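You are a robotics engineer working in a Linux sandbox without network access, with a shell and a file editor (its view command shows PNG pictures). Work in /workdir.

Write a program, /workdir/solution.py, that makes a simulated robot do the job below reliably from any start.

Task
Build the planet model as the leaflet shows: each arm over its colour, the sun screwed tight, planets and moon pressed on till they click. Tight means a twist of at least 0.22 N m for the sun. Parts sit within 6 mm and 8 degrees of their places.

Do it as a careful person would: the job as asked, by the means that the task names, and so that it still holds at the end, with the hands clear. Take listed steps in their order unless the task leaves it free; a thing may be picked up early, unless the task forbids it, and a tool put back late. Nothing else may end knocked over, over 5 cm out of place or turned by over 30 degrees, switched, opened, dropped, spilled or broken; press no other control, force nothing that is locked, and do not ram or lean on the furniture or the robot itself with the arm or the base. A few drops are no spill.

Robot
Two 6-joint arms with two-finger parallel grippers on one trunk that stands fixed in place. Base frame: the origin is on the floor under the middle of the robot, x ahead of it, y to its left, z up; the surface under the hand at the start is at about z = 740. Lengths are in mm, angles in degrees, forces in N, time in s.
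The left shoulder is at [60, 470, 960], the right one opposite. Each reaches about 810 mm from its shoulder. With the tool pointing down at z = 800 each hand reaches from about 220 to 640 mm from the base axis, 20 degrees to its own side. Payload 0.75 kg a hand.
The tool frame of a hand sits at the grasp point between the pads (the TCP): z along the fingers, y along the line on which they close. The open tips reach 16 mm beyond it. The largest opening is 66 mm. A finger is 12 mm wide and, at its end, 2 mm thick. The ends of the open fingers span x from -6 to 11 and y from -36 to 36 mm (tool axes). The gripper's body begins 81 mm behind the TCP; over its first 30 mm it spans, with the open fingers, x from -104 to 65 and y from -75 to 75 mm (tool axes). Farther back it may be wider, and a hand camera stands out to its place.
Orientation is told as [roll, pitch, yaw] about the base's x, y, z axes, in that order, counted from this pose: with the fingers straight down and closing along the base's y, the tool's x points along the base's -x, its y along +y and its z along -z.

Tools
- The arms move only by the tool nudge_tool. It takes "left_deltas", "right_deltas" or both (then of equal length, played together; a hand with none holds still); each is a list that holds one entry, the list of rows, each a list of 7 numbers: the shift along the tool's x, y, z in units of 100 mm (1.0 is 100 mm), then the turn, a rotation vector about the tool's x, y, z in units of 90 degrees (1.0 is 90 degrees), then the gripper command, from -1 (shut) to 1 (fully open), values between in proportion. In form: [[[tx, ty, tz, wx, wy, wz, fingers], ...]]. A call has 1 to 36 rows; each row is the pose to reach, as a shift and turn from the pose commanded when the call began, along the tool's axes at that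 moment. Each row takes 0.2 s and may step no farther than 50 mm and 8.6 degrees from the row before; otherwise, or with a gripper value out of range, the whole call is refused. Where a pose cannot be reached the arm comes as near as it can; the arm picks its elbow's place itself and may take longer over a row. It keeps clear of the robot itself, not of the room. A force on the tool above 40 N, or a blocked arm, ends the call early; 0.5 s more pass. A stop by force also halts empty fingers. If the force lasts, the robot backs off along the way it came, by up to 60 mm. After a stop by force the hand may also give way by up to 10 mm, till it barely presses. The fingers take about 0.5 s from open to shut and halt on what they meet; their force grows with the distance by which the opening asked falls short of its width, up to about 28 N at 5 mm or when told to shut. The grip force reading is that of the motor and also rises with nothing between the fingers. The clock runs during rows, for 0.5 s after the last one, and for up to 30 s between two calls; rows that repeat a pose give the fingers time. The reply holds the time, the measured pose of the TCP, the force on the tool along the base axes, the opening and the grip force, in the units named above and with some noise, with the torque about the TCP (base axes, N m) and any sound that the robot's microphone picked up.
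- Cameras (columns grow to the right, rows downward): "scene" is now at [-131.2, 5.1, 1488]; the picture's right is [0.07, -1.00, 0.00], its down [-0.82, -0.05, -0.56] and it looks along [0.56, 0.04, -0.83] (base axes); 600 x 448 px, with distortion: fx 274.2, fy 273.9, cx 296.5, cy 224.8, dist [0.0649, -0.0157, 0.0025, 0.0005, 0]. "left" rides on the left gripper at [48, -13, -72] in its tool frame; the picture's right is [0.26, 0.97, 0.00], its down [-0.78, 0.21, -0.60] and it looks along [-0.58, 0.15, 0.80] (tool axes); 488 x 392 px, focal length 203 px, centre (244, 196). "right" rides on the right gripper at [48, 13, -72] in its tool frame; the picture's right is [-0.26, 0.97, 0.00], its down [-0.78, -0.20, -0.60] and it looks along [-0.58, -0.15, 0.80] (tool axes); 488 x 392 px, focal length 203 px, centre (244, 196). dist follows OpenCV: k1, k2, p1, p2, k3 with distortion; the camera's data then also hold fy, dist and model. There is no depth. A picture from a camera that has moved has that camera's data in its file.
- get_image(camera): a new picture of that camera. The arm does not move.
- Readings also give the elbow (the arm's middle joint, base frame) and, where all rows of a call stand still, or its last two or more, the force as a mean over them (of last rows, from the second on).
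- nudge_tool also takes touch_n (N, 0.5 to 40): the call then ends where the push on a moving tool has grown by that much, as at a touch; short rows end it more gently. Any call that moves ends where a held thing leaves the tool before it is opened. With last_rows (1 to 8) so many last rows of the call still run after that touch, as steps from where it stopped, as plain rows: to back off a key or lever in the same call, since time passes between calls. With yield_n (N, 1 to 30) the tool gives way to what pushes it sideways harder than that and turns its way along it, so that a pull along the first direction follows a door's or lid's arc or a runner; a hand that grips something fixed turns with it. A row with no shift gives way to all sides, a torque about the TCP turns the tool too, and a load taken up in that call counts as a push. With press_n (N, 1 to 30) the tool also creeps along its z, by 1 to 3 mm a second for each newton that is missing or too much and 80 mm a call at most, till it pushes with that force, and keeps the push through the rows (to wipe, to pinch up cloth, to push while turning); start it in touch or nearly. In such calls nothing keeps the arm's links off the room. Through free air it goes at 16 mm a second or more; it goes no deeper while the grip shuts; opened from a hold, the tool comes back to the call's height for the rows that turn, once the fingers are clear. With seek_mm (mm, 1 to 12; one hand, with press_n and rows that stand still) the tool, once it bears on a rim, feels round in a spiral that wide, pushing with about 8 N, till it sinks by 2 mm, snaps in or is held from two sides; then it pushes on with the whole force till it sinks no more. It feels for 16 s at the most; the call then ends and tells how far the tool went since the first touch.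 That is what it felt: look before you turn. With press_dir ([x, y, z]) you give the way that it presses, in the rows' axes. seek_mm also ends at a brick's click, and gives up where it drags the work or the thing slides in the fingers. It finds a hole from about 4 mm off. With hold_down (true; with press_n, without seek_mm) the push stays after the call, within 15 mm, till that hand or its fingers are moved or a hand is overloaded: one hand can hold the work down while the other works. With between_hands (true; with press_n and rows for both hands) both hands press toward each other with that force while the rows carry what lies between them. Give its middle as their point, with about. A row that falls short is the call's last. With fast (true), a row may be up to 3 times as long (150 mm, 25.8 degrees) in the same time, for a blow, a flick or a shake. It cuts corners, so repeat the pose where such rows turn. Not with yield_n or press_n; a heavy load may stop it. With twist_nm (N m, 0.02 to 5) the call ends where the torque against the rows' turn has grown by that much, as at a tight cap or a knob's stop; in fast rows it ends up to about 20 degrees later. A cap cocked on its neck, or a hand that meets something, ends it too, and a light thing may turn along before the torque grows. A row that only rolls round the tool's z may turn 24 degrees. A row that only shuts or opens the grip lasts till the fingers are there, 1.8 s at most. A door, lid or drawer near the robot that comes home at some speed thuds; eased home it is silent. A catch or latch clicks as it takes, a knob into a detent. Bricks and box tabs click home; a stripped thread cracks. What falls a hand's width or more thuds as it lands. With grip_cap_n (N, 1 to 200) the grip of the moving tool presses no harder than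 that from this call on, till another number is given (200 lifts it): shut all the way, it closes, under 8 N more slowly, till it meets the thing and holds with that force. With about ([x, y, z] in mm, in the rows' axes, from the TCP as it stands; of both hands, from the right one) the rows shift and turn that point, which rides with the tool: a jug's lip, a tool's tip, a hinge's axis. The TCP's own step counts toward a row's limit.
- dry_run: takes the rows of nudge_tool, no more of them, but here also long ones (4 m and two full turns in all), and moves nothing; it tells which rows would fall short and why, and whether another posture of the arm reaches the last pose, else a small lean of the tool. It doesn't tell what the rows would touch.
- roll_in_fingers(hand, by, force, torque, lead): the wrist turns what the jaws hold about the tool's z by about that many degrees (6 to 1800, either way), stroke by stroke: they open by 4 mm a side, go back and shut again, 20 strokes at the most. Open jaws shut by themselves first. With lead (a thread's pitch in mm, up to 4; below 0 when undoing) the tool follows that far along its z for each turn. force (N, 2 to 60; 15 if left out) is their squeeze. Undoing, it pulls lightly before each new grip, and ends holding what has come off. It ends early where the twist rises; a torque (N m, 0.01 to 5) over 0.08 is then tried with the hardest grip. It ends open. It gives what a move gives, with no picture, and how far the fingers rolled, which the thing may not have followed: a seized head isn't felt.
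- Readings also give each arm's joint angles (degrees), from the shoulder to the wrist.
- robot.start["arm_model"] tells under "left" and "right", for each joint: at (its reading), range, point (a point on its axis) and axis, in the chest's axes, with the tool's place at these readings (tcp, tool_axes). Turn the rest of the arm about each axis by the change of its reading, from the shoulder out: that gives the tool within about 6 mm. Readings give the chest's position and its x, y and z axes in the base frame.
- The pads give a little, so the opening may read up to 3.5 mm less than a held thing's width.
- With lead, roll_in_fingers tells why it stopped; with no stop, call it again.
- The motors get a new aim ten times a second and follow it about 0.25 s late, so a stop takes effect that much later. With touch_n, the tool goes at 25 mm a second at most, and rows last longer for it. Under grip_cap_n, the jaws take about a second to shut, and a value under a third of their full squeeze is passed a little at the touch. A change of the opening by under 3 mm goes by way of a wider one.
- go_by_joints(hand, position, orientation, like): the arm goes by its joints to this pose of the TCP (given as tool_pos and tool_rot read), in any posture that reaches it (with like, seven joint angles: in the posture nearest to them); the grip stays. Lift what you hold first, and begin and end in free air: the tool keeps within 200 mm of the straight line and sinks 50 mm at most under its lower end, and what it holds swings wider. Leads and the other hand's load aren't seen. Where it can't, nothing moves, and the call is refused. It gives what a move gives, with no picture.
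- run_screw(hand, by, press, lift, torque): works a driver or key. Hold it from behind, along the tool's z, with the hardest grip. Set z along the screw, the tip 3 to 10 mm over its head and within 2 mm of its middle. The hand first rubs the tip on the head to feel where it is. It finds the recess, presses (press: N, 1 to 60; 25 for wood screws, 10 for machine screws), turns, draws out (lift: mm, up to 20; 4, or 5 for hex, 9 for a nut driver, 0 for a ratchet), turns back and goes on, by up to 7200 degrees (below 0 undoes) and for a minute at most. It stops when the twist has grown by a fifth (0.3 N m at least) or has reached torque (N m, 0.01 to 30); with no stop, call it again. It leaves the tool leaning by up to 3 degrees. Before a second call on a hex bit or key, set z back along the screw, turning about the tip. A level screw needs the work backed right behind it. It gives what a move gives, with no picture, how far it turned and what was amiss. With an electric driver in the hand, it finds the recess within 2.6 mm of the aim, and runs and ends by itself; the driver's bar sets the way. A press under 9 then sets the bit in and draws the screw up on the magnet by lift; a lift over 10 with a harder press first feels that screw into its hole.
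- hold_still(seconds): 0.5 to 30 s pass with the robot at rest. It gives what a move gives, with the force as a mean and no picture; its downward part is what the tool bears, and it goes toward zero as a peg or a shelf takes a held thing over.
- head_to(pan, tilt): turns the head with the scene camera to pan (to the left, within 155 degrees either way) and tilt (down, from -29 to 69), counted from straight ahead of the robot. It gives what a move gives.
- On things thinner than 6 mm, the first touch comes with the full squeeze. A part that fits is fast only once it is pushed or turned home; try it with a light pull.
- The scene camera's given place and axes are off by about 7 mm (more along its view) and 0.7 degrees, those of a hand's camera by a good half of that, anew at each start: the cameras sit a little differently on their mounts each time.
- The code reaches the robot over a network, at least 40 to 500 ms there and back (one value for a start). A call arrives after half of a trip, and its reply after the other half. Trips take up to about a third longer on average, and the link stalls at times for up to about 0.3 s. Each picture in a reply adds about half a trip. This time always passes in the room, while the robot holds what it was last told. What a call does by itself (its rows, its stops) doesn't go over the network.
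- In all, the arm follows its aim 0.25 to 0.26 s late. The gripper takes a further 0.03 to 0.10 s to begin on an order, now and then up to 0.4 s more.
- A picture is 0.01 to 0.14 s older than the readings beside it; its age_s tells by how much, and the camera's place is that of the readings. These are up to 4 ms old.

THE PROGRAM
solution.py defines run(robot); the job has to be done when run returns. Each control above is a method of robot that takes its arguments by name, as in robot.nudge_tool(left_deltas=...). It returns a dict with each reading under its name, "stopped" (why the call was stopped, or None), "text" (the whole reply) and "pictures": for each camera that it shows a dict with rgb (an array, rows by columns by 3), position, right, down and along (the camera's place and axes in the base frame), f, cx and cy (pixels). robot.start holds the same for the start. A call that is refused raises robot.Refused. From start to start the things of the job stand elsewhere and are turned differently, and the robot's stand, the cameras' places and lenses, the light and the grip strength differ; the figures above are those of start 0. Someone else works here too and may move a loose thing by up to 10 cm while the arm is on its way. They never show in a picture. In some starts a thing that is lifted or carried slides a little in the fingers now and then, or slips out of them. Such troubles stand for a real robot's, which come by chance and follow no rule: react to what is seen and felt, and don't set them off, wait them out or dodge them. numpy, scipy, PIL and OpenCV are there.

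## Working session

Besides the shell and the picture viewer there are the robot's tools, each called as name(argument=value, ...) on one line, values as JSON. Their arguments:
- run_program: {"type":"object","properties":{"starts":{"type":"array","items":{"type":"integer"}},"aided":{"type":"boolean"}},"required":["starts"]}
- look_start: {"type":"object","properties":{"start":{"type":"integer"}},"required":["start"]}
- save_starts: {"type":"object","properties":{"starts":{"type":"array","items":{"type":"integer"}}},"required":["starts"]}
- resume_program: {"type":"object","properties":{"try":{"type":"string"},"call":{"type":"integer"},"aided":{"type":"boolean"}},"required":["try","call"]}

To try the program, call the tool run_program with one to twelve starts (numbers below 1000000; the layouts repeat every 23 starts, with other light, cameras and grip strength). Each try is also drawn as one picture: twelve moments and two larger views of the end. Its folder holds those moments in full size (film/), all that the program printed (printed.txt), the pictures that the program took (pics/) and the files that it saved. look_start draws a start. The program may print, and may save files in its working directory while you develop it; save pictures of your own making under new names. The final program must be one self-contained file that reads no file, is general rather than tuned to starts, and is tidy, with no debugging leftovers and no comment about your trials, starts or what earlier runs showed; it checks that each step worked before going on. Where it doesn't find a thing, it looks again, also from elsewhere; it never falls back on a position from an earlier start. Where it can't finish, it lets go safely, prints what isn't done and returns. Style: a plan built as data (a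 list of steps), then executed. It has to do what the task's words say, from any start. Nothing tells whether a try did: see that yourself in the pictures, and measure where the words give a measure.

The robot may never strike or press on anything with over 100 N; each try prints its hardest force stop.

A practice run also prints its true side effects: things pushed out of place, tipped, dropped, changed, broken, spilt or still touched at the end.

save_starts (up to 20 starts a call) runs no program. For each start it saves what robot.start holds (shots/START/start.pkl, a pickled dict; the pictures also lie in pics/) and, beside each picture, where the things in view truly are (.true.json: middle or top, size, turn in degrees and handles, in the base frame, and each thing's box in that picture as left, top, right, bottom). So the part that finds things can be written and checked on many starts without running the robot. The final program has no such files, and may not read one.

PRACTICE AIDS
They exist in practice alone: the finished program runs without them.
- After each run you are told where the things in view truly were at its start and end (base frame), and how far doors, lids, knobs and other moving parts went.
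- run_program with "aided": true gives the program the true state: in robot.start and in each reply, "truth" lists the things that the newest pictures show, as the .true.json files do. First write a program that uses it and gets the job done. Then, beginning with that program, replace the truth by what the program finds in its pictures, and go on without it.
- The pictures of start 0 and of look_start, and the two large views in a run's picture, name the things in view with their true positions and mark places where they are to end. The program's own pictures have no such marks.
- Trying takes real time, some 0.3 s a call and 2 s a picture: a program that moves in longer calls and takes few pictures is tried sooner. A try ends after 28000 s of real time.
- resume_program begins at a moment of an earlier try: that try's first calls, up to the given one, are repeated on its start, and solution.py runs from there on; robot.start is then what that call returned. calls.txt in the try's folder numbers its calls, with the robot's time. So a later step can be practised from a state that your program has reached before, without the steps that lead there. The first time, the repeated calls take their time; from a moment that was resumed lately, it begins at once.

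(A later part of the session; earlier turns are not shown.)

run_program(starts=[104,106,107,108,112,113,114,115], aided=true)

```text
start 104: the program ran to its end; ended at 1427 s after 863 calls; force stops 0; side effects: none; picture: runs/034_start104/film.png
truly, at the start (base frame, mm): star dial middle [518.0, 23.0, 802.0], turned -173.0 degrees; yellow arm middle [528.0, 369.0, 799.0], turned 2.0 degrees; orange arm middle [300.0, 376.0, 785.0], turned 93.0 degrees; red arm middle [502.0, 328.0, 791.0], turned 2.0 degrees; blue arm middle [321.0, 149.0, 780.0], turned -95.0 degrees; green arm middle [517.0, 260.0, 778.0], turned 100.0 degrees; grey arm middle [600.0, 255.0, 774.0], turned -63.0 degrees; planet ring middle [520.0, -250.0, 757.0], turned -90.0 degrees; brass collar middle [357.0, 244.0, 747.0], turned -80.0 degrees; yellow planet middle [419.0, -386.0, 761.0], turned 137.0 degrees; orange planet middle [612.0, -388.0, 764.0], turned -70.0 degrees; red planet middle [352.0, -9.0, 752.0], turned -113.0 degrees; blue planet middle [627.0, -304.0, 760.0], turned -161.0 degrees; white moon middle [438.0, -160.0, 756.0], turned -45.0 degrees; green planet middle [387.0, -165.0, 754.0], turned -117.0 degrees; grey planet middle [279.0, -338.0, 751.0], turned 142.0 degrees
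truly, at the end (base frame, mm): star dial middle [321.0, 8.0, 802.0], turned -174.0 degrees; yellow arm middle [288.0, -65.0, 830.0], turned -114.0 degrees; orange arm middle [300.0, 376.0, 785.0], turned 93.0 degrees; red arm middle [350.0, -35.0, 812.0], turned -55.0 degrees; blue arm middle [309.0, 217.0, 780.0], turned 134.0 degrees; green arm middle [513.0, 260.0, 778.0], turned 101.0 degrees; grey arm middle [597.0, 255.0, 774.0], turned -62.0 degrees; planet ring middle [418.0, -493.0, 742.0], turned -49.0 degrees; brass collar middle [321.0, 8.0, 800.0], turned 36.0 degrees; yellow planet middle [424.0, -419.0, 755.0], turned -16.0 degrees; orange planet middle [495.0, -444.0, 764.0], turned -23.0 degrees; red planet middle [495.0, -520.0, 752.0], turned 120.0 degrees; blue planet middle [627.0, -304.0, 760.0], turned -161.0 degrees; white moon middle [445.0, -95.0, 750.0], turned 109.0 degrees; green planet middle [387.0, -165.0, 754.0], turned -117.0 degrees; grey planet middle [370.0, -245.0, 751.0], turned 50.0 degrees
While trying to drop: there is no place to put the planet ring down.
While recovering: there is no place to put the planet ring down.
While recovering: there is no place to put the planet ring down.
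While trying to drop: cannot pick for the drop.
While recovering: there is no place to put the planet ring down.
While recovering: there is no place to put the planet ring down.
While trying to planet ring: no hold serves to fit the planet ring.
While recovering: there is no place to put the planet ring down.
While recovering: there is no place to put the planet ring down.
While trying to planet ring: no hold serves to fit the planet ring.
While recovering: there is no place to put the planet ring down.
While recovering: there is no place to put the planet ring down.
While trying to drop: cannot pick for the drop.
While recovering: there is no place to put the planet ring down.
While recovering: there is no place to put the planet ring down.
While trying to drop: cannot pick for the drop.
While recovering: there is no place to put the planet ring down.
While recovering: there is no place to put the planet ring down.
While trying to yellow planet: no hold serves to fit the yellow planet.
While trying to yellow planet: no hold serves to fit the yellow planet.
While trying to yellow arm: the left arm stopped early (stopped in row 11 (left hand): the held thing left the tool; the commanded pose is now the measured one).

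start 106: the program ran to its end; ended at 899 s after 502 calls; force stops 0; side effects: orrery ring is still touched; picture: runs/034_start106/film.png
truly, at the start (base frame, mm): star dial middle [568.0, 3.0, 802.0], turned -177.0 degrees; yellow arm middle [513.0, 370.0, 799.0], turned 0.0 degrees; orange arm middle [305.0, 180.0, 785.0], turned -99.0 degrees; red arm middle [486.0, 330.0, 791.0], turned 0.0 degrees; blue arm middle [488.0, 210.0, 786.0], turned 0.0 degrees; green arm middle [707.0, 315.0, 772.0], turned -66.0 degrees; grey arm middle [374.0, 452.0, 768.0], turned 63.0 degrees; planet ring middle [520.0, -250.0, 757.0], turned -90.0 degrees; brass collar middle [593.0, 324.0, 753.0], turned -124.0 degrees; yellow planet middle [408.0, -135.0, 767.0], turned 22.0 degrees; orange planet middle [411.0, 32.0, 764.0], turned -89.0 degrees; red planet middle [389.0, -232.0, 752.0], turned 135.0 degrees; blue planet middle [598.0, -410.0, 754.0], turned 130.0 degrees; green planet middle [414.0, -445.0, 754.0], turned -109.0 degrees; grey planet middle [344.0, -304.0, 751.0], turned -55.0 degrees; sun middle [386.0, -373.0, 773.0], turned 55.0 degrees
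truly, at the end (base frame, mm): star dial middle [329.0, 5.0, 802.0], turned -178.0 degrees; yellow arm middle [513.0, 370.0, 799.0], turned 0.0 degrees; orange arm middle [317.0, 214.0, 785.0], turned 99.0 degrees; red arm middle [486.0, 330.0, 791.0], turned 0.0 degrees; blue arm middle [488.0, 210.0, 786.0], turned 0.0 degrees; green arm middle [707.0, 315.0, 772.0], turned -66.0 degrees; grey arm middle [374.0, 452.0, 768.0], turned 63.0 degrees; planet ring middle [337.0, -49.0, 896.0], turned 52.0 degrees; brass collar middle [593.0, 324.0, 753.0], turned -124.0 degrees; yellow planet middle [408.0, -135.0, 767.0], turned 22.0 degrees; orange planet middle [325.0, -147.0, 764.0], turned 107.0 degrees; red planet middle [389.0, -232.0, 752.0], turned 135.0 degrees; blue planet middle [598.0, -410.0, 754.0], turned 130.0 degrees; white moon middle [480.0, -325.0, 756.0], turned -166.0 degrees; green planet middle [414.0, -445.0, 754.0], turned -109.0 degrees; grey planet middle [498.0, -422.0, 751.0], turned -80.0 degrees
While trying to drop: there is no place to put the planet ring down.
While recovering: there is no place to put the planet ring down.
While recovering: there is no place to put the planet ring down.
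While trying to drop: there is no place to put the planet ring down.
While recovering: there is no place to put the planet ring down.
While recovering: there is no place to put the planet ring down.
While trying to planet ring: there is no place to put the planet ring down.
While recovering: there is no place to put the planet ring down.
While recovering: there is no place to put the planet ring down.
While trying to planet ring: the planet ring is not to be found.
EXC AttributeError("'NoneType' object has no attribute 'tilt'")

start 107: the program ran to its end; ended at 681 s after 396 calls; force stops 0; side effects: orrery ring is still touched; picture: runs/034_start107/film.png
truly, at the start (base frame, mm): star dial middle [526.0, -58.0, 802.0], turned 99.0 degrees; yellow arm middle [513.0, 270.0, 799.0], turned 0.0 degrees; orange arm middle [498.0, 150.0, 791.0], turned 0.0 degrees; red arm middle [486.0, 230.0, 791.0], turned 0.0 degrees; blue arm middle [488.0, 110.0, 786.0], turned 0.0 degrees; green arm middle [406.0, 413.0, 772.0], turned 99.0 degrees; grey arm middle [495.0, 318.0, 774.0], turned -11.0 degrees; planet ring middle [520.0, -350.0, 757.0], turned -90.0 degrees; brass collar middle [685.0, 227.0, 747.0], turned 156.0 degrees; yellow planet middle [474.0, -271.0, 767.0], turned -141.0 degrees; orange planet middle [369.0, -165.0, 764.0], turned -5.0 degrees; red planet middle [631.0, -211.0, 752.0], turned 25.0 degrees; blue planet middle [405.0, -298.0, 760.0], turned 112.0 degrees; green planet middle [287.0, -369.0, 754.0], turned 22.0 degrees; grey planet middle [710.0, -329.0, 751.0], turned -63.0 degrees; sun middle [379.0, -435.0, 773.0], turned 166.0 degrees
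truly, at the end (base frame, mm): star dial middle [354.0, -7.0, 802.0], turned 99.0 degrees; yellow arm middle [512.0, 272.0, 799.0], turned -1.0 degrees; orange arm middle [495.0, 153.0, 791.0], turned -1.0 degrees; red arm middle [484.0, 233.0, 791.0], turned -1.0 degrees; blue arm middle [485.0, 113.0, 786.0], turned -1.0 degrees; green arm middle [406.0, 413.0, 772.0], turned 99.0 degrees; grey arm middle [495.0, 321.0, 774.0], turned -12.0 degrees; planet ring middle [334.0, -43.0, 896.0], turned -179.0 degrees; brass collar middle [685.0, 227.0, 747.0], turned 156.0 degrees; yellow planet middle [471.0, -274.0, 767.0], turned -141.0 degrees; orange planet middle [425.0, -167.0, 764.0], turned -148.0 degrees; red planet middle [506.0, -514.0, 752.0], turned 17.0 degrees; blue planet middle [402.0, -300.0, 760.0], turned 112.0 degrees; white moon middle [637.0, -538.0, 750.0], turned 112.0 degrees; green planet middle [287.0, -369.0, 754.0], turned 22.0 degrees; grey planet middle [710.0, -329.0, 751.0], turned -63.0 degrees
While trying to drop: there is no place to put the planet ring down.
While recovering: there is no place to put the planet ring down.
While recovering: there is no place to put the planet ring down.
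While trying to drop: there is no place to put the planet ring down.
While recovering: there is no place to put the planet ring down.
While recovering: there is no place to put the planet ring down.
While trying to planet ring: there is no place to put the planet ring down.
While recovering: there is no place to put the planet ring down.
While recovering: there is no place to put the planet ring down.
While trying to planet ring: the planet ring is not to be found.
EXC AttributeError("'NoneType' object has no attribute 'tilt'")

start 108: the program ran to its end; ended at 951 s after 552 calls; force stops 1, the hardest at 40 N; side effects: orrery ring is still touched; picture: runs/034_start108/film.png
truly, at the start (base frame, mm): star dial middle [562.0, 82.0, 802.0], turned 6.0 degrees; yellow arm middle [527.0, 417.0, 799.0], turned 1.0 degrees; orange arm middle [514.0, 297.0, 791.0], turned 1.0 degrees; red arm middle [500.0, 377.0, 791.0], turned 1.0 degrees; blue arm middle [333.0, 171.0, 780.0], turned 112.0 degrees; green arm middle [350.0, 304.0, 772.0], turned -163.0 degrees; grey arm middle [358.0, 456.0, 768.0], turned 50.0 degrees; planet ring middle [527.0, -196.0, 757.0], turned -93.0 degrees; brass collar middle [415.0, 535.0, 747.0], turned -156.0 degrees; yellow planet middle [370.0, -153.0, 761.0], turned 108.0 degrees; orange planet middle [455.0, -255.0, 770.0], turned 152.0 degrees; red planet middle [407.0, 15.0, 752.0], turned -68.0 degrees; blue planet middle [663.0, -277.0, 750.0], turned 70.0 degrees; white moon middle [458.0, -406.0, 750.0], turned 125.0 degrees; green planet middle [629.0, -70.0, 754.0], turned -118.0 degrees; grey planet middle [520.0, -354.0, 751.0], turned 167.0 degrees
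truly, at the end (base frame, mm): star dial middle [320.0, 8.0, 802.0], turned 5.0 degrees; yellow arm middle [527.0, 417.0, 799.0], turned 1.0 degrees; orange arm middle [514.0, 297.0, 791.0], turned 1.0 degrees; red arm middle [500.0, 377.0, 791.0], turned 1.0 degrees; blue arm middle [335.0, 186.0, 780.0], turned 35.0 degrees; green arm middle [350.0, 304.0, 772.0], turned -163.0 degrees; grey arm middle [358.0, 456.0, 768.0], turned 50.0 degrees; planet ring middle [325.0, -47.0, 893.0], turned -167.0 degrees; brass collar middle [415.0, 535.0, 747.0], turned -156.0 degrees; yellow planet middle [370.0, -153.0, 761.0], turned 108.0 degrees; orange planet middle [342.0, -246.0, 764.0], turned -160.0 degrees; red planet middle [493.0, -495.0, 752.0], turned -2.0 degrees; blue planet middle [663.0, -275.0, 750.0], turned 75.0 degrees; white moon middle [458.0, -406.0, 750.0], turned 125.0 degrees; green planet middle [628.0, -71.0, 754.0], turned -119.0 degrees; grey planet middle [520.0, -354.0, 751.0], turned 167.0 degrees
While trying to drop: cannot pick for the drop.
While trying to drop: cannot pick for the drop.
While trying to drop: the right arm stopped early (stopped in row 1 (right hand): the force on the tool passed its limit at 40 N (the readings are from after the stop); the commanded pose is now the measured one).
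While trying to drop: there is no place to put the planet ring down.
While recovering: there is no place to put the planet ring down.
While recovering: there is no place to put the planet ring down.
While trying to drop: there is no place to put the planet ring down.
While recovering: there is no place to put the planet ring down.
While recovering: there is no place to put the planet ring down.
While trying to planet ring: there is no place to put the planet ring down.
While recovering: there is no place to put the planet ring down.
While recovering: there is no place to put the planet ring down.
While trying to planet ring: the planet ring is not to be found.
EXC AttributeError("'NoneType' object has no attribute 'tilt'")

start 112: the program ran to its end; ended at 1765 s after 1005 calls; force stops 0; side effects: none; picture: runs/034_start112/film.png
truly, at the start (base frame, mm): star dial middle [574.0, 4.0, 802.0], turned 11.0 degrees; yellow arm middle [513.0, 370.0, 799.0], turned 0.0 degrees; orange arm middle [498.0, 250.0, 791.0], turned 0.0 degrees; red arm middle [371.0, 283.0, 785.0], turned -67.0 degrees; blue arm middle [488.0, 210.0, 786.0], turned 0.0 degrees; green arm middle [466.0, 410.0, 778.0], turned 0.0 degrees; grey arm middle [408.0, 128.0, 768.0], turned -82.0 degrees; planet ring middle [520.0, -250.0, 757.0], turned -90.0 degrees; brass collar middle [565.0, 291.0, 753.0], turned 170.0 degrees; yellow planet middle [621.0, -332.0, 767.0], turned -99.0 degrees; orange planet middle [564.0, -148.0, 770.0], turned -10.0 degrees; red planet middle [398.0, 9.0, 752.0], turned -7.0 degrees; blue planet middle [299.0, -148.0, 754.0], turned 128.0 degrees; white moon middle [419.0, -72.0, 750.0], turned -154.0 degrees; green planet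 middle [488.0, -417.0, 754.0], turned 168.0 degrees; grey planet middle [482.0, -359.0, 757.0], turned -8.0 degrees
truly, at the end (base frame, mm): star dial middle [340.0, -6.0, 802.0], turned 10.0 degrees; yellow arm middle [512.0, 370.0, 799.0], turned 0.0 degrees; orange arm middle [497.0, 250.0, 791.0], turned 0.0 degrees; red arm middle [371.0, 283.0, 785.0], turned -67.0 degrees; blue arm middle [535.0, 32.0, 749.0], turned 5.0 degrees; green arm middle [465.0, 410.0, 778.0], turned 0.0 degrees; grey arm middle [504.0, 199.0, 752.0], turned 46.0 degrees; planet ring middle [618.0, -365.0, 767.0], turned 163.0 degrees; brass collar middle [340.0, -6.0, 775.0], turned 109.0 degrees; yellow planet middle [617.0, -355.0, 761.0], turned -106.0 degrees; orange planet middle [493.0, -472.0, 764.0], turned -103.0 degrees; red planet middle [323.0, 153.0, 752.0], turned 2.0 degrees; blue planet middle [346.0, -174.0, 754.0], turned 143.0 degrees; green planet middle [503.0, -444.0, 749.0], turned 52.0 degrees; grey planet middle [418.0, -423.0, 751.0], turned -132.0 degrees; sun middle [381.0, -307.0, 773.0], turned -90.0 degrees
While trying to slide the dial within reach: the dial is not at its site.
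While trying to green planet: no hold serves to fit the green planet.
While trying to green planet: no hold serves to fit the green planet.
While trying to planet ring: there is no place to put the planet ring down.
While recovering: there is no place to put the planet ring down.
While recovering: there is no place to put the planet ring down.
While trying to planet ring: no hold serves to fit the planet ring.
While recovering: there is no place to put the planet ring down.
While recovering: there is no place to put the planet ring down.
While trying to drop: the yellow planet could not be picked up.
While trying to drop: the yellow planet could not be picked up.
While trying to yellow planet: the yellow planet could not be picked up.
While trying to yellow planet: the planet ring is not to be found.
While trying to blue arm: no hold serves to fit the blue arm.
While trying to blue arm: no hold serves to fit the blue arm.
While trying to grey arm: no hold serves to fit the grey arm.
While trying to grey arm: no hold serves to fit the grey arm.
While trying to brass collar: the brass collar is not in its place.
While trying to brass collar: the brass collar is not to be found.

start 113: the program ran to its end; ended at 1594 s after 879 calls; force stops 0; side effects: none; picture: runs/034_start113/film.png
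truly, at the start (base frame, mm): star dial middle [421.0, -83.0, 802.0], turned -18.0 degrees; yellow arm middle [513.0, 270.0, 799.0], turned 0.0 degrees; orange arm middle [498.0, 150.0, 791.0], turned 0.0 degrees; red arm middle [486.0, 230.0, 791.0], turned 0.0 degrees; blue arm middle [302.0, 169.0, 780.0], turned -31.0 degrees; green arm middle [433.0, 409.0, 772.0], turned -146.0 degrees; grey arm middle [458.0, 190.0, 774.0], turned 0.0 degrees; planet ring middle [520.0, -350.0, 757.0], turned -90.0 degrees; brass collar middle [691.0, 194.0, 747.0], turned 94.0 degrees; yellow planet middle [386.0, -294.0, 761.0], turned 161.0 degrees; orange planet middle [598.0, -491.0, 764.0], turned -152.0 degrees; red planet middle [509.0, -463.0, 758.0], turned -77.0 degrees; blue planet middle [672.0, -252.0, 754.0], turned -174.0 degrees; white moon middle [414.0, -439.0, 756.0], turned 25.0 degrees; green planet middle [359.0, -476.0, 754.0], turned -141.0 degrees; grey planet middle [433.0, -267.0, 757.0], turned 83.0 degrees
truly, at the end (base frame, mm): star dial middle [335.0, -12.0, 802.0], turned -17.0 degrees; yellow arm middle [393.0, 42.0, 819.0], turned 43.0 degrees; orange arm middle [380.0, 292.0, 749.0], turned 129.0 degrees; red arm middle [486.0, 230.0, 791.0], turned 0.0 degrees; blue arm middle [302.0, 169.0, 780.0], turned -31.0 degrees; green arm middle [433.0, 409.0, 772.0], turned -146.0 degrees; grey arm middle [458.0, 190.0, 774.0], turned 0.0 degrees; planet ring middle [313.0, -200.0, 742.0], turned 42.0 degrees; brass collar middle [368.0, 188.0, 750.0], turned 168.0 degrees; yellow planet middle [573.0, -149.0, 756.0], turned 153.0 degrees; orange planet middle [485.0, -525.0, 764.0], turned 10.0 degrees; red planet middle [415.0,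 -174.0, 752.0], turned 166.0 degrees; blue planet middle [489.0, -175.0, 754.0], turned 108.0 degrees; white moon middle [414.0, -438.0, 756.0], turned 25.0 degrees; green planet middle [359.0, -476.0, 754.0], turned -141.0 degrees; grey planet middle [433.0, -266.0, 757.0], turned 83.0 degrees
While trying to planet ring: no hold serves to fit the planet ring.
While trying to planet ring: no hold serves to fit the planet ring.
While trying to orange arm: no hold serves to fit the orange arm.
While trying to orange arm: no hold serves to fit the orange arm.
While trying to yellow arm: the yellow arm is not in its place.
While trying to yellow arm: the yellow arm is not in its place.
While trying to brass collar: no hold serves to fit the brass collar.
While trying to brass collar: no hold serves to fit the brass collar.

start 114: the program ran to its end; ended at 804 s after 402 calls; force stops 0; side effects: orrery ring is still touched; picture: runs/034_start114/film.png
truly, at the start (base frame, mm): star dial middle [549.0, -59.0, 802.0], turned -175.0 degrees; yellow arm middle [513.0, 270.0, 799.0], turned 0.0 degrees; orange arm middle [339.0, 34.0, 785.0], turned -66.0 degrees; red arm middle [486.0, 230.0, 791.0], turned 0.0 degrees; blue arm middle [488.0, 110.0, 786.0], turned 0.0 degrees; green arm middle [403.0, 395.0, 772.0], turned 158.0 degrees; grey arm middle [606.0, 119.0, 774.0], turned -116.0 degrees; planet ring middle [520.0, -350.0, 757.0], turned -90.0 degrees; brass collar middle [323.0, 207.0, 747.0], turned 64.0 degrees; yellow planet middle [587.0, -238.0, 767.0], turned -179.0 degrees; orange planet middle [423.0, -205.0, 764.0], turned -6.0 degrees; red planet middle [327.0, -99.0, 752.0], turned -35.0 degrees; blue planet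 middle [663.0, -219.0, 754.0], turned 47.0 degrees; white moon middle [464.0, -516.0, 750.0], turned -144.0 degrees; green planet middle [351.0, -329.0, 754.0], turned -107.0 degrees; grey planet middle [568.0, -295.0, 757.0], turned 150.0 degrees
truly, at the end (base frame, mm): star dial middle [318.0, -21.0, 802.0], turned -173.0 degrees; yellow arm middle [513.0, 270.0, 799.0], turned 0.0 degrees; orange arm middle [267.0, 191.0, 785.0], turned 91.0 degrees; red arm middle [486.0, 230.0, 791.0], turned 0.0 degrees; blue arm middle [488.0, 110.0, 786.0], turned 0.0 degrees; green arm middle [403.0, 395.0, 772.0], turned 158.0 degrees; grey arm middle [606.0, 119.0, 774.0], turned -116.0 degrees; planet ring middle [325.0, -47.0, 893.0], turned -48.0 degrees; brass collar middle [323.0, 207.0, 747.0], turned 64.0 degrees; yellow planet middle [587.0, -238.0, 767.0], turned -179.0 degrees; orange planet middle [445.0, -146.0, 764.0], turned -153.0 degrees; red planet middle [317.0, -171.0, 752.0], turned -32.0 degrees; blue planet middle [392.0, -196.0, 754.0], turned 105.0 degrees; white moon middle [464.0, -516.0, 750.0], turned -144.0 degrees; green planet middle [351.0, -329.0, 754.0], turned -107.0 degrees; grey planet middle [568.0, -295.0, 757.0], turned 150.0 degrees
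While trying to drop: cannot pick for the drop.
While trying to drop: cannot pick for the drop.
While trying to planet ring: there is no place to put the planet ring down.
While recovering: there is no place to put the planet ring down.
While recovering: there is no place to put the planet ring down.
While trying to planet ring: the planet ring is not to be found.
EXC AttributeError("'NoneType' object has no attribute 'tilt'")

start 115: the program ran to its end; ended at 749 s after 439 calls; force stops 0; side effects: orrery ring is still touched; picture: runs/034_start115/film.png
truly, at the start (base frame, mm): star dial middle [527.0, 41.0, 802.0], turned -85.0 degrees; yellow arm middle [527.0, 367.0, 799.0], turned 1.0 degrees; orange arm middle [501.0, 266.0, 791.0], turned 97.0 degrees; red arm middle [616.0, 251.0, 791.0], turned 90.0 degrees; blue arm middle [320.0, 214.0, 780.0], turned -50.0 degrees; green arm middle [480.0, 406.0, 778.0], turned 1.0 degrees; grey arm middle [381.0, 97.0, 768.0], turned 92.0 degrees; planet ring middle [520.0, -250.0, 757.0], turned -90.0 degrees; brass collar middle [370.0, 452.0, 747.0], turned 51.0 degrees; yellow planet middle [381.0, -198.0, 761.0], turned -169.0 degrees; orange planet middle [379.0, -324.0, 764.0], turned -66.0 degrees; red planet middle [567.0, -171.0, 758.0], turned 145.0 degrees; blue planet middle [374.0, -119.0, 754.0], turned -28.0 degrees; white moon middle [569.0, -223.0, 756.0], turned 166.0 degrees; green planet middle [593.0, -346.0, 760.0], turned 19.0 degrees; grey planet middle [333.0, -90.0, 751.0], turned -16.0 degrees
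truly, at the end (base frame, mm): star dial middle [325.0, 10.0, 802.0], turned -85.0 degrees; yellow arm middle [527.0, 367.0, 799.0], turned 1.0 degrees; orange arm middle [501.0, 266.0, 791.0], turned 97.0 degrees; red arm middle [616.0, 251.0, 791.0], turned 90.0 degrees; blue arm middle [320.0, 214.0, 780.0], turned -50.0 degrees; green arm middle [480.0, 406.0, 778.0], turned 1.0 degrees; grey arm middle [365.0, 276.0, 768.0], turned 115.0 degrees; planet ring middle [336.0, -44.0, 895.0], turned 56.0 degrees; brass collar middle [370.0, 452.0, 747.0], turned 51.0 degrees; yellow planet middle [381.0, -198.0, 761.0], turned -169.0 degrees; orange planet middle [474.0, -518.0, 764.0], turned 178.0 degrees; red planet middle [567.0, -171.0, 758.0], turned 145.0 degrees; blue planet middle [374.0, -119.0, 754.0], turned -28.0 degrees; white moon middle [499.0, -419.0, 750.0], turned -15.0 degrees; green planet middle [593.0, -346.0, 760.0], turned 19.0 degrees; grey planet middle [274.0, -120.0, 751.0], turned 27.0 degrees
While trying to drop: there is no place to put the planet ring down.
While recovering: there is no place to put the planet ring down.
While recovering: there is no place to put the planet ring down.
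While trying to drop: there is no place to put the planet ring down.
While recovering: there is no place to put the planet ring down.
While recovering: there is no place to put the planet ring down.
While trying to planet ring: there is no place to put the planet ring down.
While recovering: there is no place to put the planet ring down.
While recovering: there is no place to put the planet ring down.
While trying to planet ring: the planet ring is not to be found.
EXC AttributeError("'NoneType' object has no attribute 'tilt'")
```

```bash
cd /workdir; for s in 104 106 107 108 112 113 114 115; do echo == $s; grep "JOB\|DROPPED\|READY\|STOOD\|RESULT\|  down" runs/034_start$s/log.txt | cut -c1-150; done
```

```text
== 104
 404   down [ 1.  -0.   1.5] [-0.1 -0.1 -0.4] [ 0.8  0.  10.8]
 474   down [ 0.7 -0.3  0.1] [ 1.3 -0.3 -0.3] [-0.9 -0.2 10.5]
 688 JOB orange planet
 741 DROPPED orange planet 42 ([451.0, -397.0, 763.0], 141)
 760   down [-0.6  0.5 -3.4] [ 1.5 -0.  -0.8] [0.8 0.7 0.1]
 845   down [ 0.5 -0.7 -1. ] [ 1.2 -0.1 -0.9] [-6.3 -1.6  7.2]
 976   down [-0.7  0.2 -2.2] [ 1.3  0.3 -0.3] [-8.2 -0.3  2.2]
1016 READY orange planet ([361.0, -55.0, 915.0], 2)
1041   down [ 0.3  0.1 -1.9] [ 1.4 -0.3 -1.1] [ 0.2 -1.2 15. ]
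1047 STOOD orange planet ([495.0, -444.0, 764.0], 0)
1047 RESULT orange planet True
1047 JOB grey planet
1090 DROPPED grey planet 38 ([369.0, -248.0, 747.0], 79)
1116   down [-0.4 -1.  -4.2] [ 0.9  0.1 -0.8] [0.5 0.6 2.2]
1186   down [-0.1 -0.5  1. ] [ 0.5 -0.3 -0.5] [-5.5 -4.7  4.6]
1241 READY grey planet ([362.0, -55.0, 914.0], 0)
1270   down [ 0.7 -0.4 -0.8] [ 0.9  0.1 -1. ] [-3.2 -2.5 11.3]
1277 STOOD grey planet ([370.0, -245.0, 751.0], 0)
1277 RESULT grey planet True
1277 JOB planet ring
1325 DROPPED planet ring 13 ([418.0, -493.0, 742.0], 0)
1451 RESULT planet ring False
1451 JOB yellow planet
1510   down [ 0.6  0.7 -0.9] [ 1.4 -0.3 -1.4] [-2.2 -1.  18.1]
1528 RESULT yellow planet False
1528 JOB white moon
1571 DROPPED white moon 37 ([442.0, -93.0, 746.0], 82)
1585   down [ 0.   0.4 -2.5] [ 0.7  0.3 -0.3] [0.9 1.1 1.2]
1644   down [3.  1.4 1.3] [ 1.   0.1 -0.6] [-8.1 -6.2  5.7]
1694   down [ 0.9  0.3 -0.4] [ 0.6  0.2 -0.2] [ 3.   3.5 12.2]
1716 READY white moon ([361.0, -52.0, 914.0], 1)
1728   down [ 0.7 -0.2 -0.4] [ 0.7  0.3 -0.5] [ 1.9  1.6 10. ]
1732 STOOD white moon ([445.0, -95.0, 750.0], 0)
1732 RESULT white moon True
1732 JOB red arm
1770 DROPPED red arm 35 ([476.0, 85.0, 785.0], 0)
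1782   down [-0.6  1.  -3.1] [ 0.2 -0.3 -0.8] [-1.5  0.9  4.8]
1829 RESULT red arm True
1829 JOB yellow arm
1861 DROPPED yellow arm 34 ([467.0, 56.0, 793.0], 0)
1874   down [-0.3  0.6 -2.7] [ 0.2 -0.5 -1.1] [1.6 0.5 9. ]
1960   down [ 3.2 -3.   2.4] [ 0.8 -1.5 -0.6] [-3.8  6.2  6.3]
2039 RESULT yellow arm True
2039 JOB brass collar
2065 DROPPED brass collar 52 ([453.0, 128.0, 747.0], 0)
2079   down [-0.1  0.5 -1.9] [ 1.4 -0.6 -0.3] [ 1.2 -0.8  4.8]
2143 RESULT brass collar True
== 106
 416   down [-0.4  1.   1. ] [ 0.1 -0.6 -0.7] [ 0.   1.1 10.9]
 485   down [-1.3 -0.4 -2. ] [ 1.2  0.4 -1.2] [0.7 1.  7.6]
 713 JOB orange planet
 786 DROPPED orange planet 42 ([293.0, -240.0, 758.0], 55)
 804   down [ 1.  -0.8 -2.7] [ 0.7  0.3 -0.9] [0.9 2.  2. ]
 893 READY orange planet ([368.0, -58.0, 916.0], 2)
 912   down [-0.1 -0.3 -0.9] [ 0.5  0.2 -0.2] [-1.1  3.2  6.9]
 919 STOOD orange planet ([325.0, -147.0, 764.0], 0)
 919 RESULT orange planet True
 919 JOB grey planet
 966 DROPPED grey planet 36 ([528.0, -410.0, 747.0], 79)
 990   down [-1.2  0.4 -3.4] [ 1.8 -0.1 -1.2] [2.4 0.9 1.3]
1079   down [ 0.2 -0.   0.2] [ 1.3 -0.  -0.4] [-8.8 -2.6  7.3]
1124 READY grey planet ([368.0, -55.0, 915.0], 1)
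1150   down [-0.4  0.9 -0.3] [ 1.7 -0.1 -1. ] [ 1.6  0.3 10.2]
1158 STOOD grey planet ([498.0, -422.0, 751.0], 0)
1158 RESULT grey planet True
1158 JOB planet ring
1215 DROPPED planet ring 3 ([419.0, -520.0, 742.0], 0)
1398 DROPPED planet ring 6 ([421.0, -518.0, 742.0], 0)
1443 READY planet ring ([369.0, -56.0, 921.0], 0)
    log('RESULT', name, carry_out(b, name, action, args))
== 107
 540 JOB orange planet
 605 DROPPED orange planet 42 ([350.0, -261.0, 758.0], 55)
 626   down [-0.5 -0.7 -3.2] [ 0.9  0.4 -0.8] [0.6 2.  1.7]
 710 READY orange planet ([394.0, -68.0, 915.0], 1)
 740   down [-0.3 -0.9 -0.8] [ 0.4  0.4 -0.8] [-0.2  0.4  4.6]
 750 STOOD orange planet ([425.0, -167.0, 764.0], 0)
 750 RESULT orange planet True
 750 JOB red planet
 813 DROPPED red planet 40 ([504.0, -193.0, 747.0], 75)
 832   down [ 2.3 -0.6 -2.3] [ 0.7  0.2 -0.8] [1.6 1.4 0.1]
 908   down [ 0.4 -1.6 -0.6] [ 1.4 -0.1 -0.3] [-4.6  2.7  5.7]
 963 READY red planet ([396.0, -69.0, 914.0], 1)
 989   down [ 0.4  0.7 -1.3] [ 1.7  0.  -1.3] [ 0.9 -0.2  8.2]
 996 STOOD red planet ([506.0, -514.0, 752.0], 0)
 996 RESULT red planet True
 996 JOB planet ring
1045 DROPPED planet ring 12 ([502.0, -143.0, 742.0], 0)
1139 DROPPED planet ring 5 ([502.0, -140.0, 742.0], 0)
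1189 READY planet ring ([397.0, -66.0, 921.0], 0)
    log('RESULT', name, carry_out(b, name, action, args))
== 108
 389   down [-0.2 -0.5  0.8] [-0.  -0.6 -0.7] [ 0.   0.1 15.6]
 476   down [0.6 1.  0.1] [ 1.7 -0.1 -1.2] [-0.2  0.5  5.9]
 715 JOB orange planet
 834   down [-0.4 -0.3 -2.8] [ 0.8  0.3 -1. ] [-0.2  0.6  1.3]
 924   down [ 0.6  0.7 -0.4] [ 0.9 -0.1 -0.8] [0.1 0.4 7.6]
 967 READY orange planet ([359.0, -53.0, 915.0], 1)
 991   down [ 0.7 -1.1 -1.2] [ 0.7  0.2 -1.2] [-0.9 -1.  10.8]
1000 STOOD orange planet ([342.0, -246.0, 764.0], 0)
1000 RESULT orange planet True
1000 JOB red planet
1085   down [ 0.2  0.1 -3.2] [ 0.8 -0.2 -1.1] [-0.4  0.8  1.9]
1160 DROPPED red planet 44 ([485.0, -492.0, 747.0], 75)
1181   down [-0.7 -3.  -3.3] [-0.3 -0.1 -0.7] [-3.3 -0.4  2.2]
1287   down [ 1.6 -3.   0.9] [-0.9 -0.4 -0.1] [-5.6  0.6 10.7]
1340 READY red planet ([360.0, -55.0, 911.0], 1)
1372   down [ 2.  -0.3 -0.1] [ 0.6 -0.3 -0.8] [-1.6  0.9 11.5]
1381 STOOD red planet ([493.0, -495.0, 752.0], 0)
1381 RESULT red planet True
1381 JOB planet ring
1430 DROPPED planet ring 1 ([439.0, -468.0, 742.0], 0)
1582 DROPPED planet ring 6 ([439.0, -470.0, 742.0], 0)
1611 READY planet ring ([360.0, -55.0, 913.0], 1)
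    log('RESULT', name, carry_out(b, name, action, args))
== 112
 432   down [ 0.1 -1.4 -0.5] [ 0.5  0.1 -1.1] [1.4 1.3 8.2]
 518   down [-0.3 -0.  -0.6] [ 0.2 -0.7 -0.6] [ 0.3 -1.1  7.8]
 585   down [-1.3 -0.4  0.6] [ 0.1 -0.3 -1. ] [ 0.7 -0.6  7.7]
 686   down [ 1.  -0.7 -0.2] [ 1.5 -0.3 -0.6] [ 1.7 -0.5  9.9]
1080 JOB orange planet
1137 DROPPED orange planet 45 ([448.0, -572.0, 758.0], 54)
1161   down [ 0.6  0.3 -2.8] [ 1.4  0.1 -1.1] [1.2 0.6 1.6]
1242 READY orange planet ([378.0, -67.0, 915.0], 1)
1273   down [-0.5  0.  -0.6] [ 1.3 -0.  -0.7] [-2.   0.9 12. ]
1285 STOOD orange planet ([493.0, -472.0, 764.0], 0)
1285 RESULT orange planet True
1285 JOB green planet
1348 DROPPED green planet 42 ([503.0, -444.0, 749.0], 71)
1380   down [-1.8  0.3 -3. ] [ 1.2 -0.2 -1.2] [1.4 0.5 2.2]
1439 RESULT green planet False
1439 JOB planet ring
1498 DROPPED planet ring 1 ([416.0, -518.0, 742.0], 0)
1518   down [ 0.5 -0.   2.9] [ 1.1 -0.2 -0.2] [ 0.6 -0.6  7. ]
1561 READY planet ring ([380.0, -66.0, 920.0], 1)
1570 RESULT planet ring False
1570 JOB yellow planet
2017 RESULT yellow planet False
2017 JOB grey planet
2052 DROPPED grey planet 38 ([425.0, -416.0, 747.0], 78)
2068   down [-1.3  0.5 -2.9] [ 0.9  0.2 -0.9] [-0.4 -0.8  1. ]
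2126   down [ 1.3 -0.5 -0.4] [ 1.3 -0.1 -0.6] [-7.1  1.3  9.9]
2162 READY grey planet ([379.0, -66.0, 914.0], 0)
2175   down [-1.1 -0.3 -0.6] [ 0.8 -0.  -0.5] [0.5 0.2 6.2]
2181 STOOD grey planet ([418.0, -423.0, 751.0], 0)
2181 RESULT grey planet True
2181 JOB blue arm
2215 DROPPED blue arm 14 ([535.0, 32.0, 749.0], 90)
2231   down [-0.1  0.2 -2.8] [ 0.3 -0.4 -0.5] [ 2.6 -2.6  0.4]
2274 RESULT blue arm False
2274 JOB grey arm
2321 DROPPED grey arm 13 ([498.0, 197.0, 752.0], 98)
2343   down [-0.8  0.  -2.9] [ 0.2 -0.7 -1.1] [ 1.3 -0.8  8.8]
2390 RESULT grey arm False
2390 JOB brass collar
2455 DROPPED brass collar 50 ([452.0, 101.0, 747.0], 0)
2470   down [-1.5  0.5 -1.5] [ 0.2 -0.6 -0.6] [ 2.6 -1.8  7.7]
2631 RESULT brass collar False
== 113
 605 JOB orange planet
 678 DROPPED orange planet 38 ([454.0, -492.0, 758.0], 54)
 706   down [-0.9 -1.1 -2.3] [ 0.3  0.5 -1. ] [-0.9 -0.6  1.3]
 905   down [ 1.2 -0.3 -0.6] [ 1.1 -0.2 -0.7] [-8.4  1.4  8.7]
 952 READY orange planet ([374.0, -73.0, 911.0], 1)
 983   down [ 0.6  0.4 -0.4] [ 1.3 -0.6 -0.8] [0.5 0.4 6.6]
 991 STOOD orange planet ([485.0, -525.0, 764.0], 0)
 991 RESULT orange planet True
 991 JOB red planet
1057 DROPPED red planet 40 ([410.0, -177.0, 748.0], 76)
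1080   down [-2.8 -1.8 -2.6] [ 0.2  0.4 -0.2] [-1.6 -0.9  2. ]
1157   down [3.8 1.2 0. ] [ 0.7 -0.5 -0.5] [-7.4 -2.3  5.7]
1207 READY red planet ([375.0, -73.0, 915.0], 1)
1231   down [ 0.7  0.5 -0. ] [ 0.5 -0.  -1.1] [-0.1 -1.1  9.7]
1241 STOOD red planet ([415.0, -174.0, 752.0], 0)
1241 RESULT red planet True
1241 JOB planet ring
1302 DROPPED planet ring 2 ([313.0, -200.0, 742.0], 0)
1331   down [ 0.1 -1.9 -0.1] [ 0.3  0.5 -0.3] [-5.3 -4.2  6.4]
1457 RESULT planet ring False
1457 JOB yellow planet
1509 DROPPED yellow planet 58 ([501.0, -150.0, 755.0], 56)
1533   down [-0.1  0.1 -3.8] [ 0.8  0.4 -0.5] [2.4 0.5 0.7]
1593   down [ 0.4 -0.6  0.3] [ 0.4  0.4 -0.4] [-5.4 -3.1  4. ]
1623 READY yellow planet ([375.0, -74.0, 913.0], 2)
1642   down [ 1.5 -1.3 -0.7] [ 0.9  0.4 -1.1] [1.3 0.5 8.2]
1647 STOOD yellow planet ([490.0, -151.0, 761.0], 0)
1647 RESULT yellow planet True
1647 JOB blue planet
1693 DROPPED blue planet 49 ([462.0, -139.0, 753.0], 136)
1706   down [-1.7 -1.  -2.4] [ 0.7  0.5 -0.9] [1.5 1.5 1. ]
1781   down [2.7 0.4 0.3] [ 0.6 -0.2 -0.2] [-8.5 -2.2  5.6]
1813 READY blue planet ([375.0, -74.0, 914.0], 0)
1830   down [ 1.   0.5 -1. ] [ 0.9  0.3 -1.2] [-0.1 -0.2  6.8]
1835 STOOD blue planet ([489.0, -175.0, 754.0], 0)
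1835 RESULT blue planet True
1835 JOB orange arm
1876 DROPPED orange arm 18 ([377.0, 291.0, 749.0], 90)
1891   down [ 1.1 -2.7  3.8] [-0.6 -0.7 -1.2] [-2.9 -1.6 10.7]
1933 RESULT orange arm False
1933 JOB yellow arm
1988 DROPPED yellow arm 31 ([374.0, 507.0, 793.0], 0)
2004   down [-1.1 -5.2 -2.8] [-1.7  0.5 -1. ] [ 0.1 -0.2  0.5]
2203 RESULT yellow arm False
2203 JOB brass collar
2263 DROPPED brass collar 69 ([368.0, 188.0, 750.0], 90)
2279   down [ 1.2 -3.  -2.6] [-1.2  0.4 -0.8] [-3.7 -0.5  1.8]
2373 RESULT brass collar False
== 114
 412   down [-0.2 -0.1  0.2] [-0.1 -0.4 -0.7] [ 0.2  1.3 11.9]
 483   down [ 0.9 -0.1 -1. ] [ 0.7  0.4 -1.1] [ 0.2  0.7 10.7]
 702 JOB orange planet
 758 DROPPED orange planet 40 ([468.0, -155.0, 758.0], 54)
 778   down [-0.  -1.1 -2.9] [ 0.8  0.6 -0.8] [-0.3 -0.5  1.8]
 845 READY orange planet ([357.0, -82.0, 915.0], 0)
 874   down [ 2.1  1.  -0.4] [ 1.  -0.2 -0.2] [-1.5 -0.3  2.8]
 882 STOOD orange planet ([445.0, -146.0, 764.0], 0)
 882 RESULT orange planet True
 882 JOB blue planet
 947 DROPPED blue planet 35 ([387.0, -195.0, 749.0], 70)
 973   down [ 1.7 -0.7 -2.6] [ 0.7  0.4 -0.7] [0.5 0.4 1.7]
1081   down [-0.5 -2.4 -0.7] [ 0.5  0.4 -0.5] [-3.5 -4.6  4.1]
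1128 READY blue planet ([355.0, -80.0, 917.0], 0)
1161   down [ 0.9  0.  -1.3] [ 0.9  0.5 -1.4] [-0.1 -0.1  8. ]
1172 STOOD blue planet ([392.0, -196.0, 754.0], 0)
1172 RESULT blue planet True
1172 JOB planet ring
1222 READY planet ring ([354.0, -81.0, 922.0], 0)
    log('RESULT', name, carry_out(b, name, action, args))
== 115
 379   down [ 0.2  0.1 -0.5] [ 0.4  0.3 -1.1] [1.2 0.3 8.4]
 441   down [-0.  -0.2  1. ] [-0.2 -0.3 -0.3] [ 0.6 -0.1  3.7]
 645 JOB orange planet
 704 DROPPED orange planet 41 ([376.0, -548.0, 758.0], 54)
 720   down [ 0.4  1.2 -2.6] [ 1.7  0.1 -1.1] [1.4 0.6 1.3]
 781 READY orange planet ([365.0, -52.0, 914.0], 1)
 806   down [-0.8 -0.2 -1. ] [ 1.4  0.3 -1.1] [0.8 1.3 4.9]
 814 STOOD orange planet ([474.0, -518.0, 764.0], 0)
 814 RESULT orange planet True
 814 JOB white moon
 878 DROPPED white moon 43 ([497.0, -417.0, 746.0], 82)
 901   down [-0.  -0.1 -3.7] [ 1.7  0.4 -1.2] [0.6 0.7 1.9]
 964   down [ 0.1 -1.1 -0.4] [ 1.2 -0.1 -1.1] [-8.1 -0.9  5.1]
1002 READY white moon ([367.0, -49.0, 914.0], 1)
1025   down [ 0.  -0.4 -0.6] [ 1.3  0.4 -1.5] [-1.2 -0.2  5.6]
1034 STOOD white moon ([499.0, -419.0, 750.0], 0)
1034 RESULT white moon True
1034 JOB planet ring
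1075 DROPPED planet ring 10 ([421.0, -466.0, 742.0], 0)
1160 DROPPED planet ring 11 ([423.0, -466.0, 742.0], 0)
1204 READY planet ring ([367.0, -50.0, 919.0], 0)
    log('RESULT', name, carry_out(b, name, action, args))
```

```bash
cd /workdir; F='   dip\|CHECK\|twist\|lower\|stroke'; for s in 104 113; do echo == $s; sed -n '/JOB planet ring/,/RESULT planet ring/p' runs/034_start$s/log.txt | grep -v "$F" | cut -c1-190 | head -40; done; echo; sed -n '/JOB green planet/,/RESULT green planet/p' runs/034_start112/log.txt | grep -v "$F" | cut -c1-190
```

```text
== 104
1277 JOB planet ring
1278 plan planet ring right 10.4 [ 26.  46.  76.   0.  59. -20.] [ -4.  27. 118.   0.  35. -60.] lean 0
1290   seen [-0.2 -0.6  0. ] [0. 0.] 0.93 [err [ 0.4  0.4 -0.3] tilt 0]
1300   grip 54.9 [ 2.8 -0.5 16.7] [ 2.8 -0.8 16.4] [-2.  -1.8  3.2]
1307   held [ 0.1  0.1 -0. ] [-0.  -0.4  0. ] 0.49 [err [0.2 0.9 0.7] tilt 1] mine 1
1325 DROPPED planet ring 13 ([418.0, -493.0, 742.0], 0)
1326   held [2.8 0.3 1.5] [-0.   0.4 -0. ] 0.08 [err [ -3.3  -0.9 124.8] tilt 0] mine 14
1326 TROUBLE there is no place to put the planet ring down call 407
1327   held [2.8 0.3 1.5] [-0.   0.5 -0. ] 0.08 [err [ -3.3  -0.9 124.8] tilt 0] mine 14
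1327 TROUBLE there is no place to put the planet ring down call 408
1328   held [2.8 0.4 1.5] [-0.   0.5 -0. ] 0.07 [err [ -3.5  -0.9 124.8] tilt 0] mine 14
1328 TROUBLE there is no place to put the planet ring down call 409
1328 plan planet ring right 11.5 [25. 46. 76.  0. 59. 10.] [ -4.  27. 118.   0.  35. -60.] lean 0
1333   seen [-2.8  5.8  0. ] [0. 0.] 0.12 [err [ 99.6 249.3  14.7] tilt 0]
1433 found planet ring [ 419.5 -493.1  738.9] [0. 0.] 0.87 [err [ 1.6  0.5 -1.1] tilt 0]
1433 TROUBLE cannot pick for the drop call 457
1435   held [-0.4  0.2 -0.2] [-0.1  0.3  0. ] 0.11 [err [-89.1 447.2 153.4] tilt 0] mine 1
1435 TROUBLE there is no place to put the planet ring down call 458
1437   held [-0.2  0.7  6.5] [-0.  -2.6  0. ] 0.16 [err [-89.6 447.3 146.8] tilt 0] mine 3
1437 TROUBLE there is no place to put the planet ring down call 459
1439 TROUBLE no hold serves to fit the planet ring call 459
1442   held [-0.7  0.5  6.4] [-0.1  0.9  0. ] 0.18 [err [-89.1 447.6 146.8] tilt 0] mine 1
1442 TROUBLE there is no place to put the planet ring down call 460
1444   held [-0.3  0.1 -0.2] [-0.  -0.4  0. ] 0.08 [err [-89.  447.  153.4] tilt 0] mine 1
1444 TROUBLE there is no place to put the planet ring down call 461
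1445 TROUBLE no hold serves to fit the planet ring call 461
1449   held [-0.5  0.1 -0.2] [-0.  -0.1  0. ] 0.1 [err [-89.  447.2 153.4] tilt 0] mine 1
1449 TROUBLE there is no place to put the planet ring down call 462
1451   held [-0.8  0.7  6.6] [-0.1  5.3 -0. ] 0.19 [err [-89.3 447.7 146.6] tilt 0] mine 5
1451 TROUBLE there is no place to put the planet ring down call 463
1451 RESULT planet ring False
== 113
1241 JOB planet ring
1242 plan planet ring right 9.1 [15. 42. 84.  0. 55. -0.] [ 46.  29. 113.   1.  38.  14.] lean 0
1254   seen [ 0.2  0.4 -0.8] [0. 0.] 0.95 [err [ 4.4  2.2 -0.2] tilt 0]
1267   grip 54.6 [ 3.  -1.1 18. ] [ 2.8 -0.9 17.7] [3.1 1.5 9.4]
1276   held [ 0.1  0.  -0.1] [-0.  -1.2  0. ] 0.75 [err [ 4.5  2.7 -0.1] tilt 1] mine 1
1302 DROPPED planet ring 2 ([313.0, -200.0, 742.0], 0)
1304   held [-2.7 -0.5 -1.4] [0.  0.3 0. ] 0.02 [err [ -1.7   0.8 122.4] tilt 0] mine 2
1315   held [0. 0. 0.] [0. 0. 0.] 0 [err [178.   51.1  50.4] tilt 0] mine 0
1331   down [ 0.1 -1.9 -0.1] [ 0.3  0.5 -0.3] [-5.3 -4.2  6.4]
1339 plan planet ring right 5.2 [36. 53. 64.  0. 63. 45.] [ 52.  36.  67.   0.  78. -38.] lean 0
1343 missed planet ring [err [177.9  49.5   0.1] tilt 0]
1343   seen [0. 0. 0.] [-23.3   0. ] 0.0 [err [177.9  49.5   0.1] tilt 0]
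1348 missed planet ring [err [177.9  49.5   0.1] tilt 0]
1357 missed planet ring [err [177.9  49.5   0.1] tilt 0]
1361 missed planet ring [err [177.9  49.5   0.1] tilt 0]
1366 missed planet ring [err [177.9  49.5   0.1] tilt 0]
1370 missed planet ring [err [177.9  49.5   0.1] tilt 0]
1454 found planet ring [ 319.8 -196.6  739.6] [0. 0.] 0.86 [err [ 2.8 -0.3 -0.3] tilt 0]
1456 TROUBLE no hold serves to fit the planet ring call 409
1457 TROUBLE no hold serves to fit the planet ring call 409
1457 RESULT planet ring False

1285 JOB green planet
1286 plan green planet right 4.6 [  8.  34. 100.  -0.  46. -67.] [  7.  32. 105.  -0.  43.  60.] lean 0
1302   seen [-0.2  0.4  0.8] [0. 0.] 0.88 [err [ 2.1  0.7 -0.2] tilt 0]
1316   grip 18.1 [2.6 0.1 8.9] [ 2.4 -0.1  8.5] [ 1.7 -0.2  6.8]
1325   held [0.1 0.1 0.1] [0.  0.3 0. ] 0.64 [err [1.8 0.7 0. ] tilt 0] mine 0
1348 DROPPED green planet 42 ([503.0, -444.0, 749.0], 71)
1349   held [-0.7  0.  -0.5] [-0. -0.  0.] 0.11 [err [-30.1  26.2 111.8] tilt 71] mine 43
1365   held [0. 0. 0.] [0. 0. 0.] 0 [err [-57.8  23.7  57.5] tilt 71] mine 0
1380   down [-1.8  0.3 -3. ] [ 1.2 -0.2 -1.2] [1.4 0.5 2.2]
1387 plan green planet right 0.9 [ 10.  26. 116. -10.  33.  56.] [52. 31. 77. -1. 65.  8.] lean 8
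1390 missed green planet [err [-58.3  21.6   7.7] tilt 71]
1390   seen [0. 0. 0.] [-142.7    0. ] 0.0 [err [-58.3  21.6   7.7] tilt 71]
1394 missed green planet [err [-58.3  21.6   7.7] tilt 71]
1400 missed green planet [err [-58.3  21.6   7.7] tilt 71]
1402 missed green planet [err [-58.3  21.6   7.7] tilt 71]
1405 missed green planet [err [-58.3  21.6   7.7] tilt 71]
1408 missed orange planet [err [ 2.9 -0.6  0. ] tilt 0]
1409 found green planet [ 500.3 -439.7  749.6] [ 8.1 72. ] 0.87 [err [-1.3  1.4 -0.7] tilt 71]
1434 found orange planet [ 495.1 -468.5  766.4] [0. 0.] 0.84 [err [ 3.6  0.6 -1.5] tilt 0]
1436 TROUBLE no hold serves to fit the green planet call 391
1439 TROUBLE no hold serves to fit the green planet call 391
1439 RESULT green planet False
```

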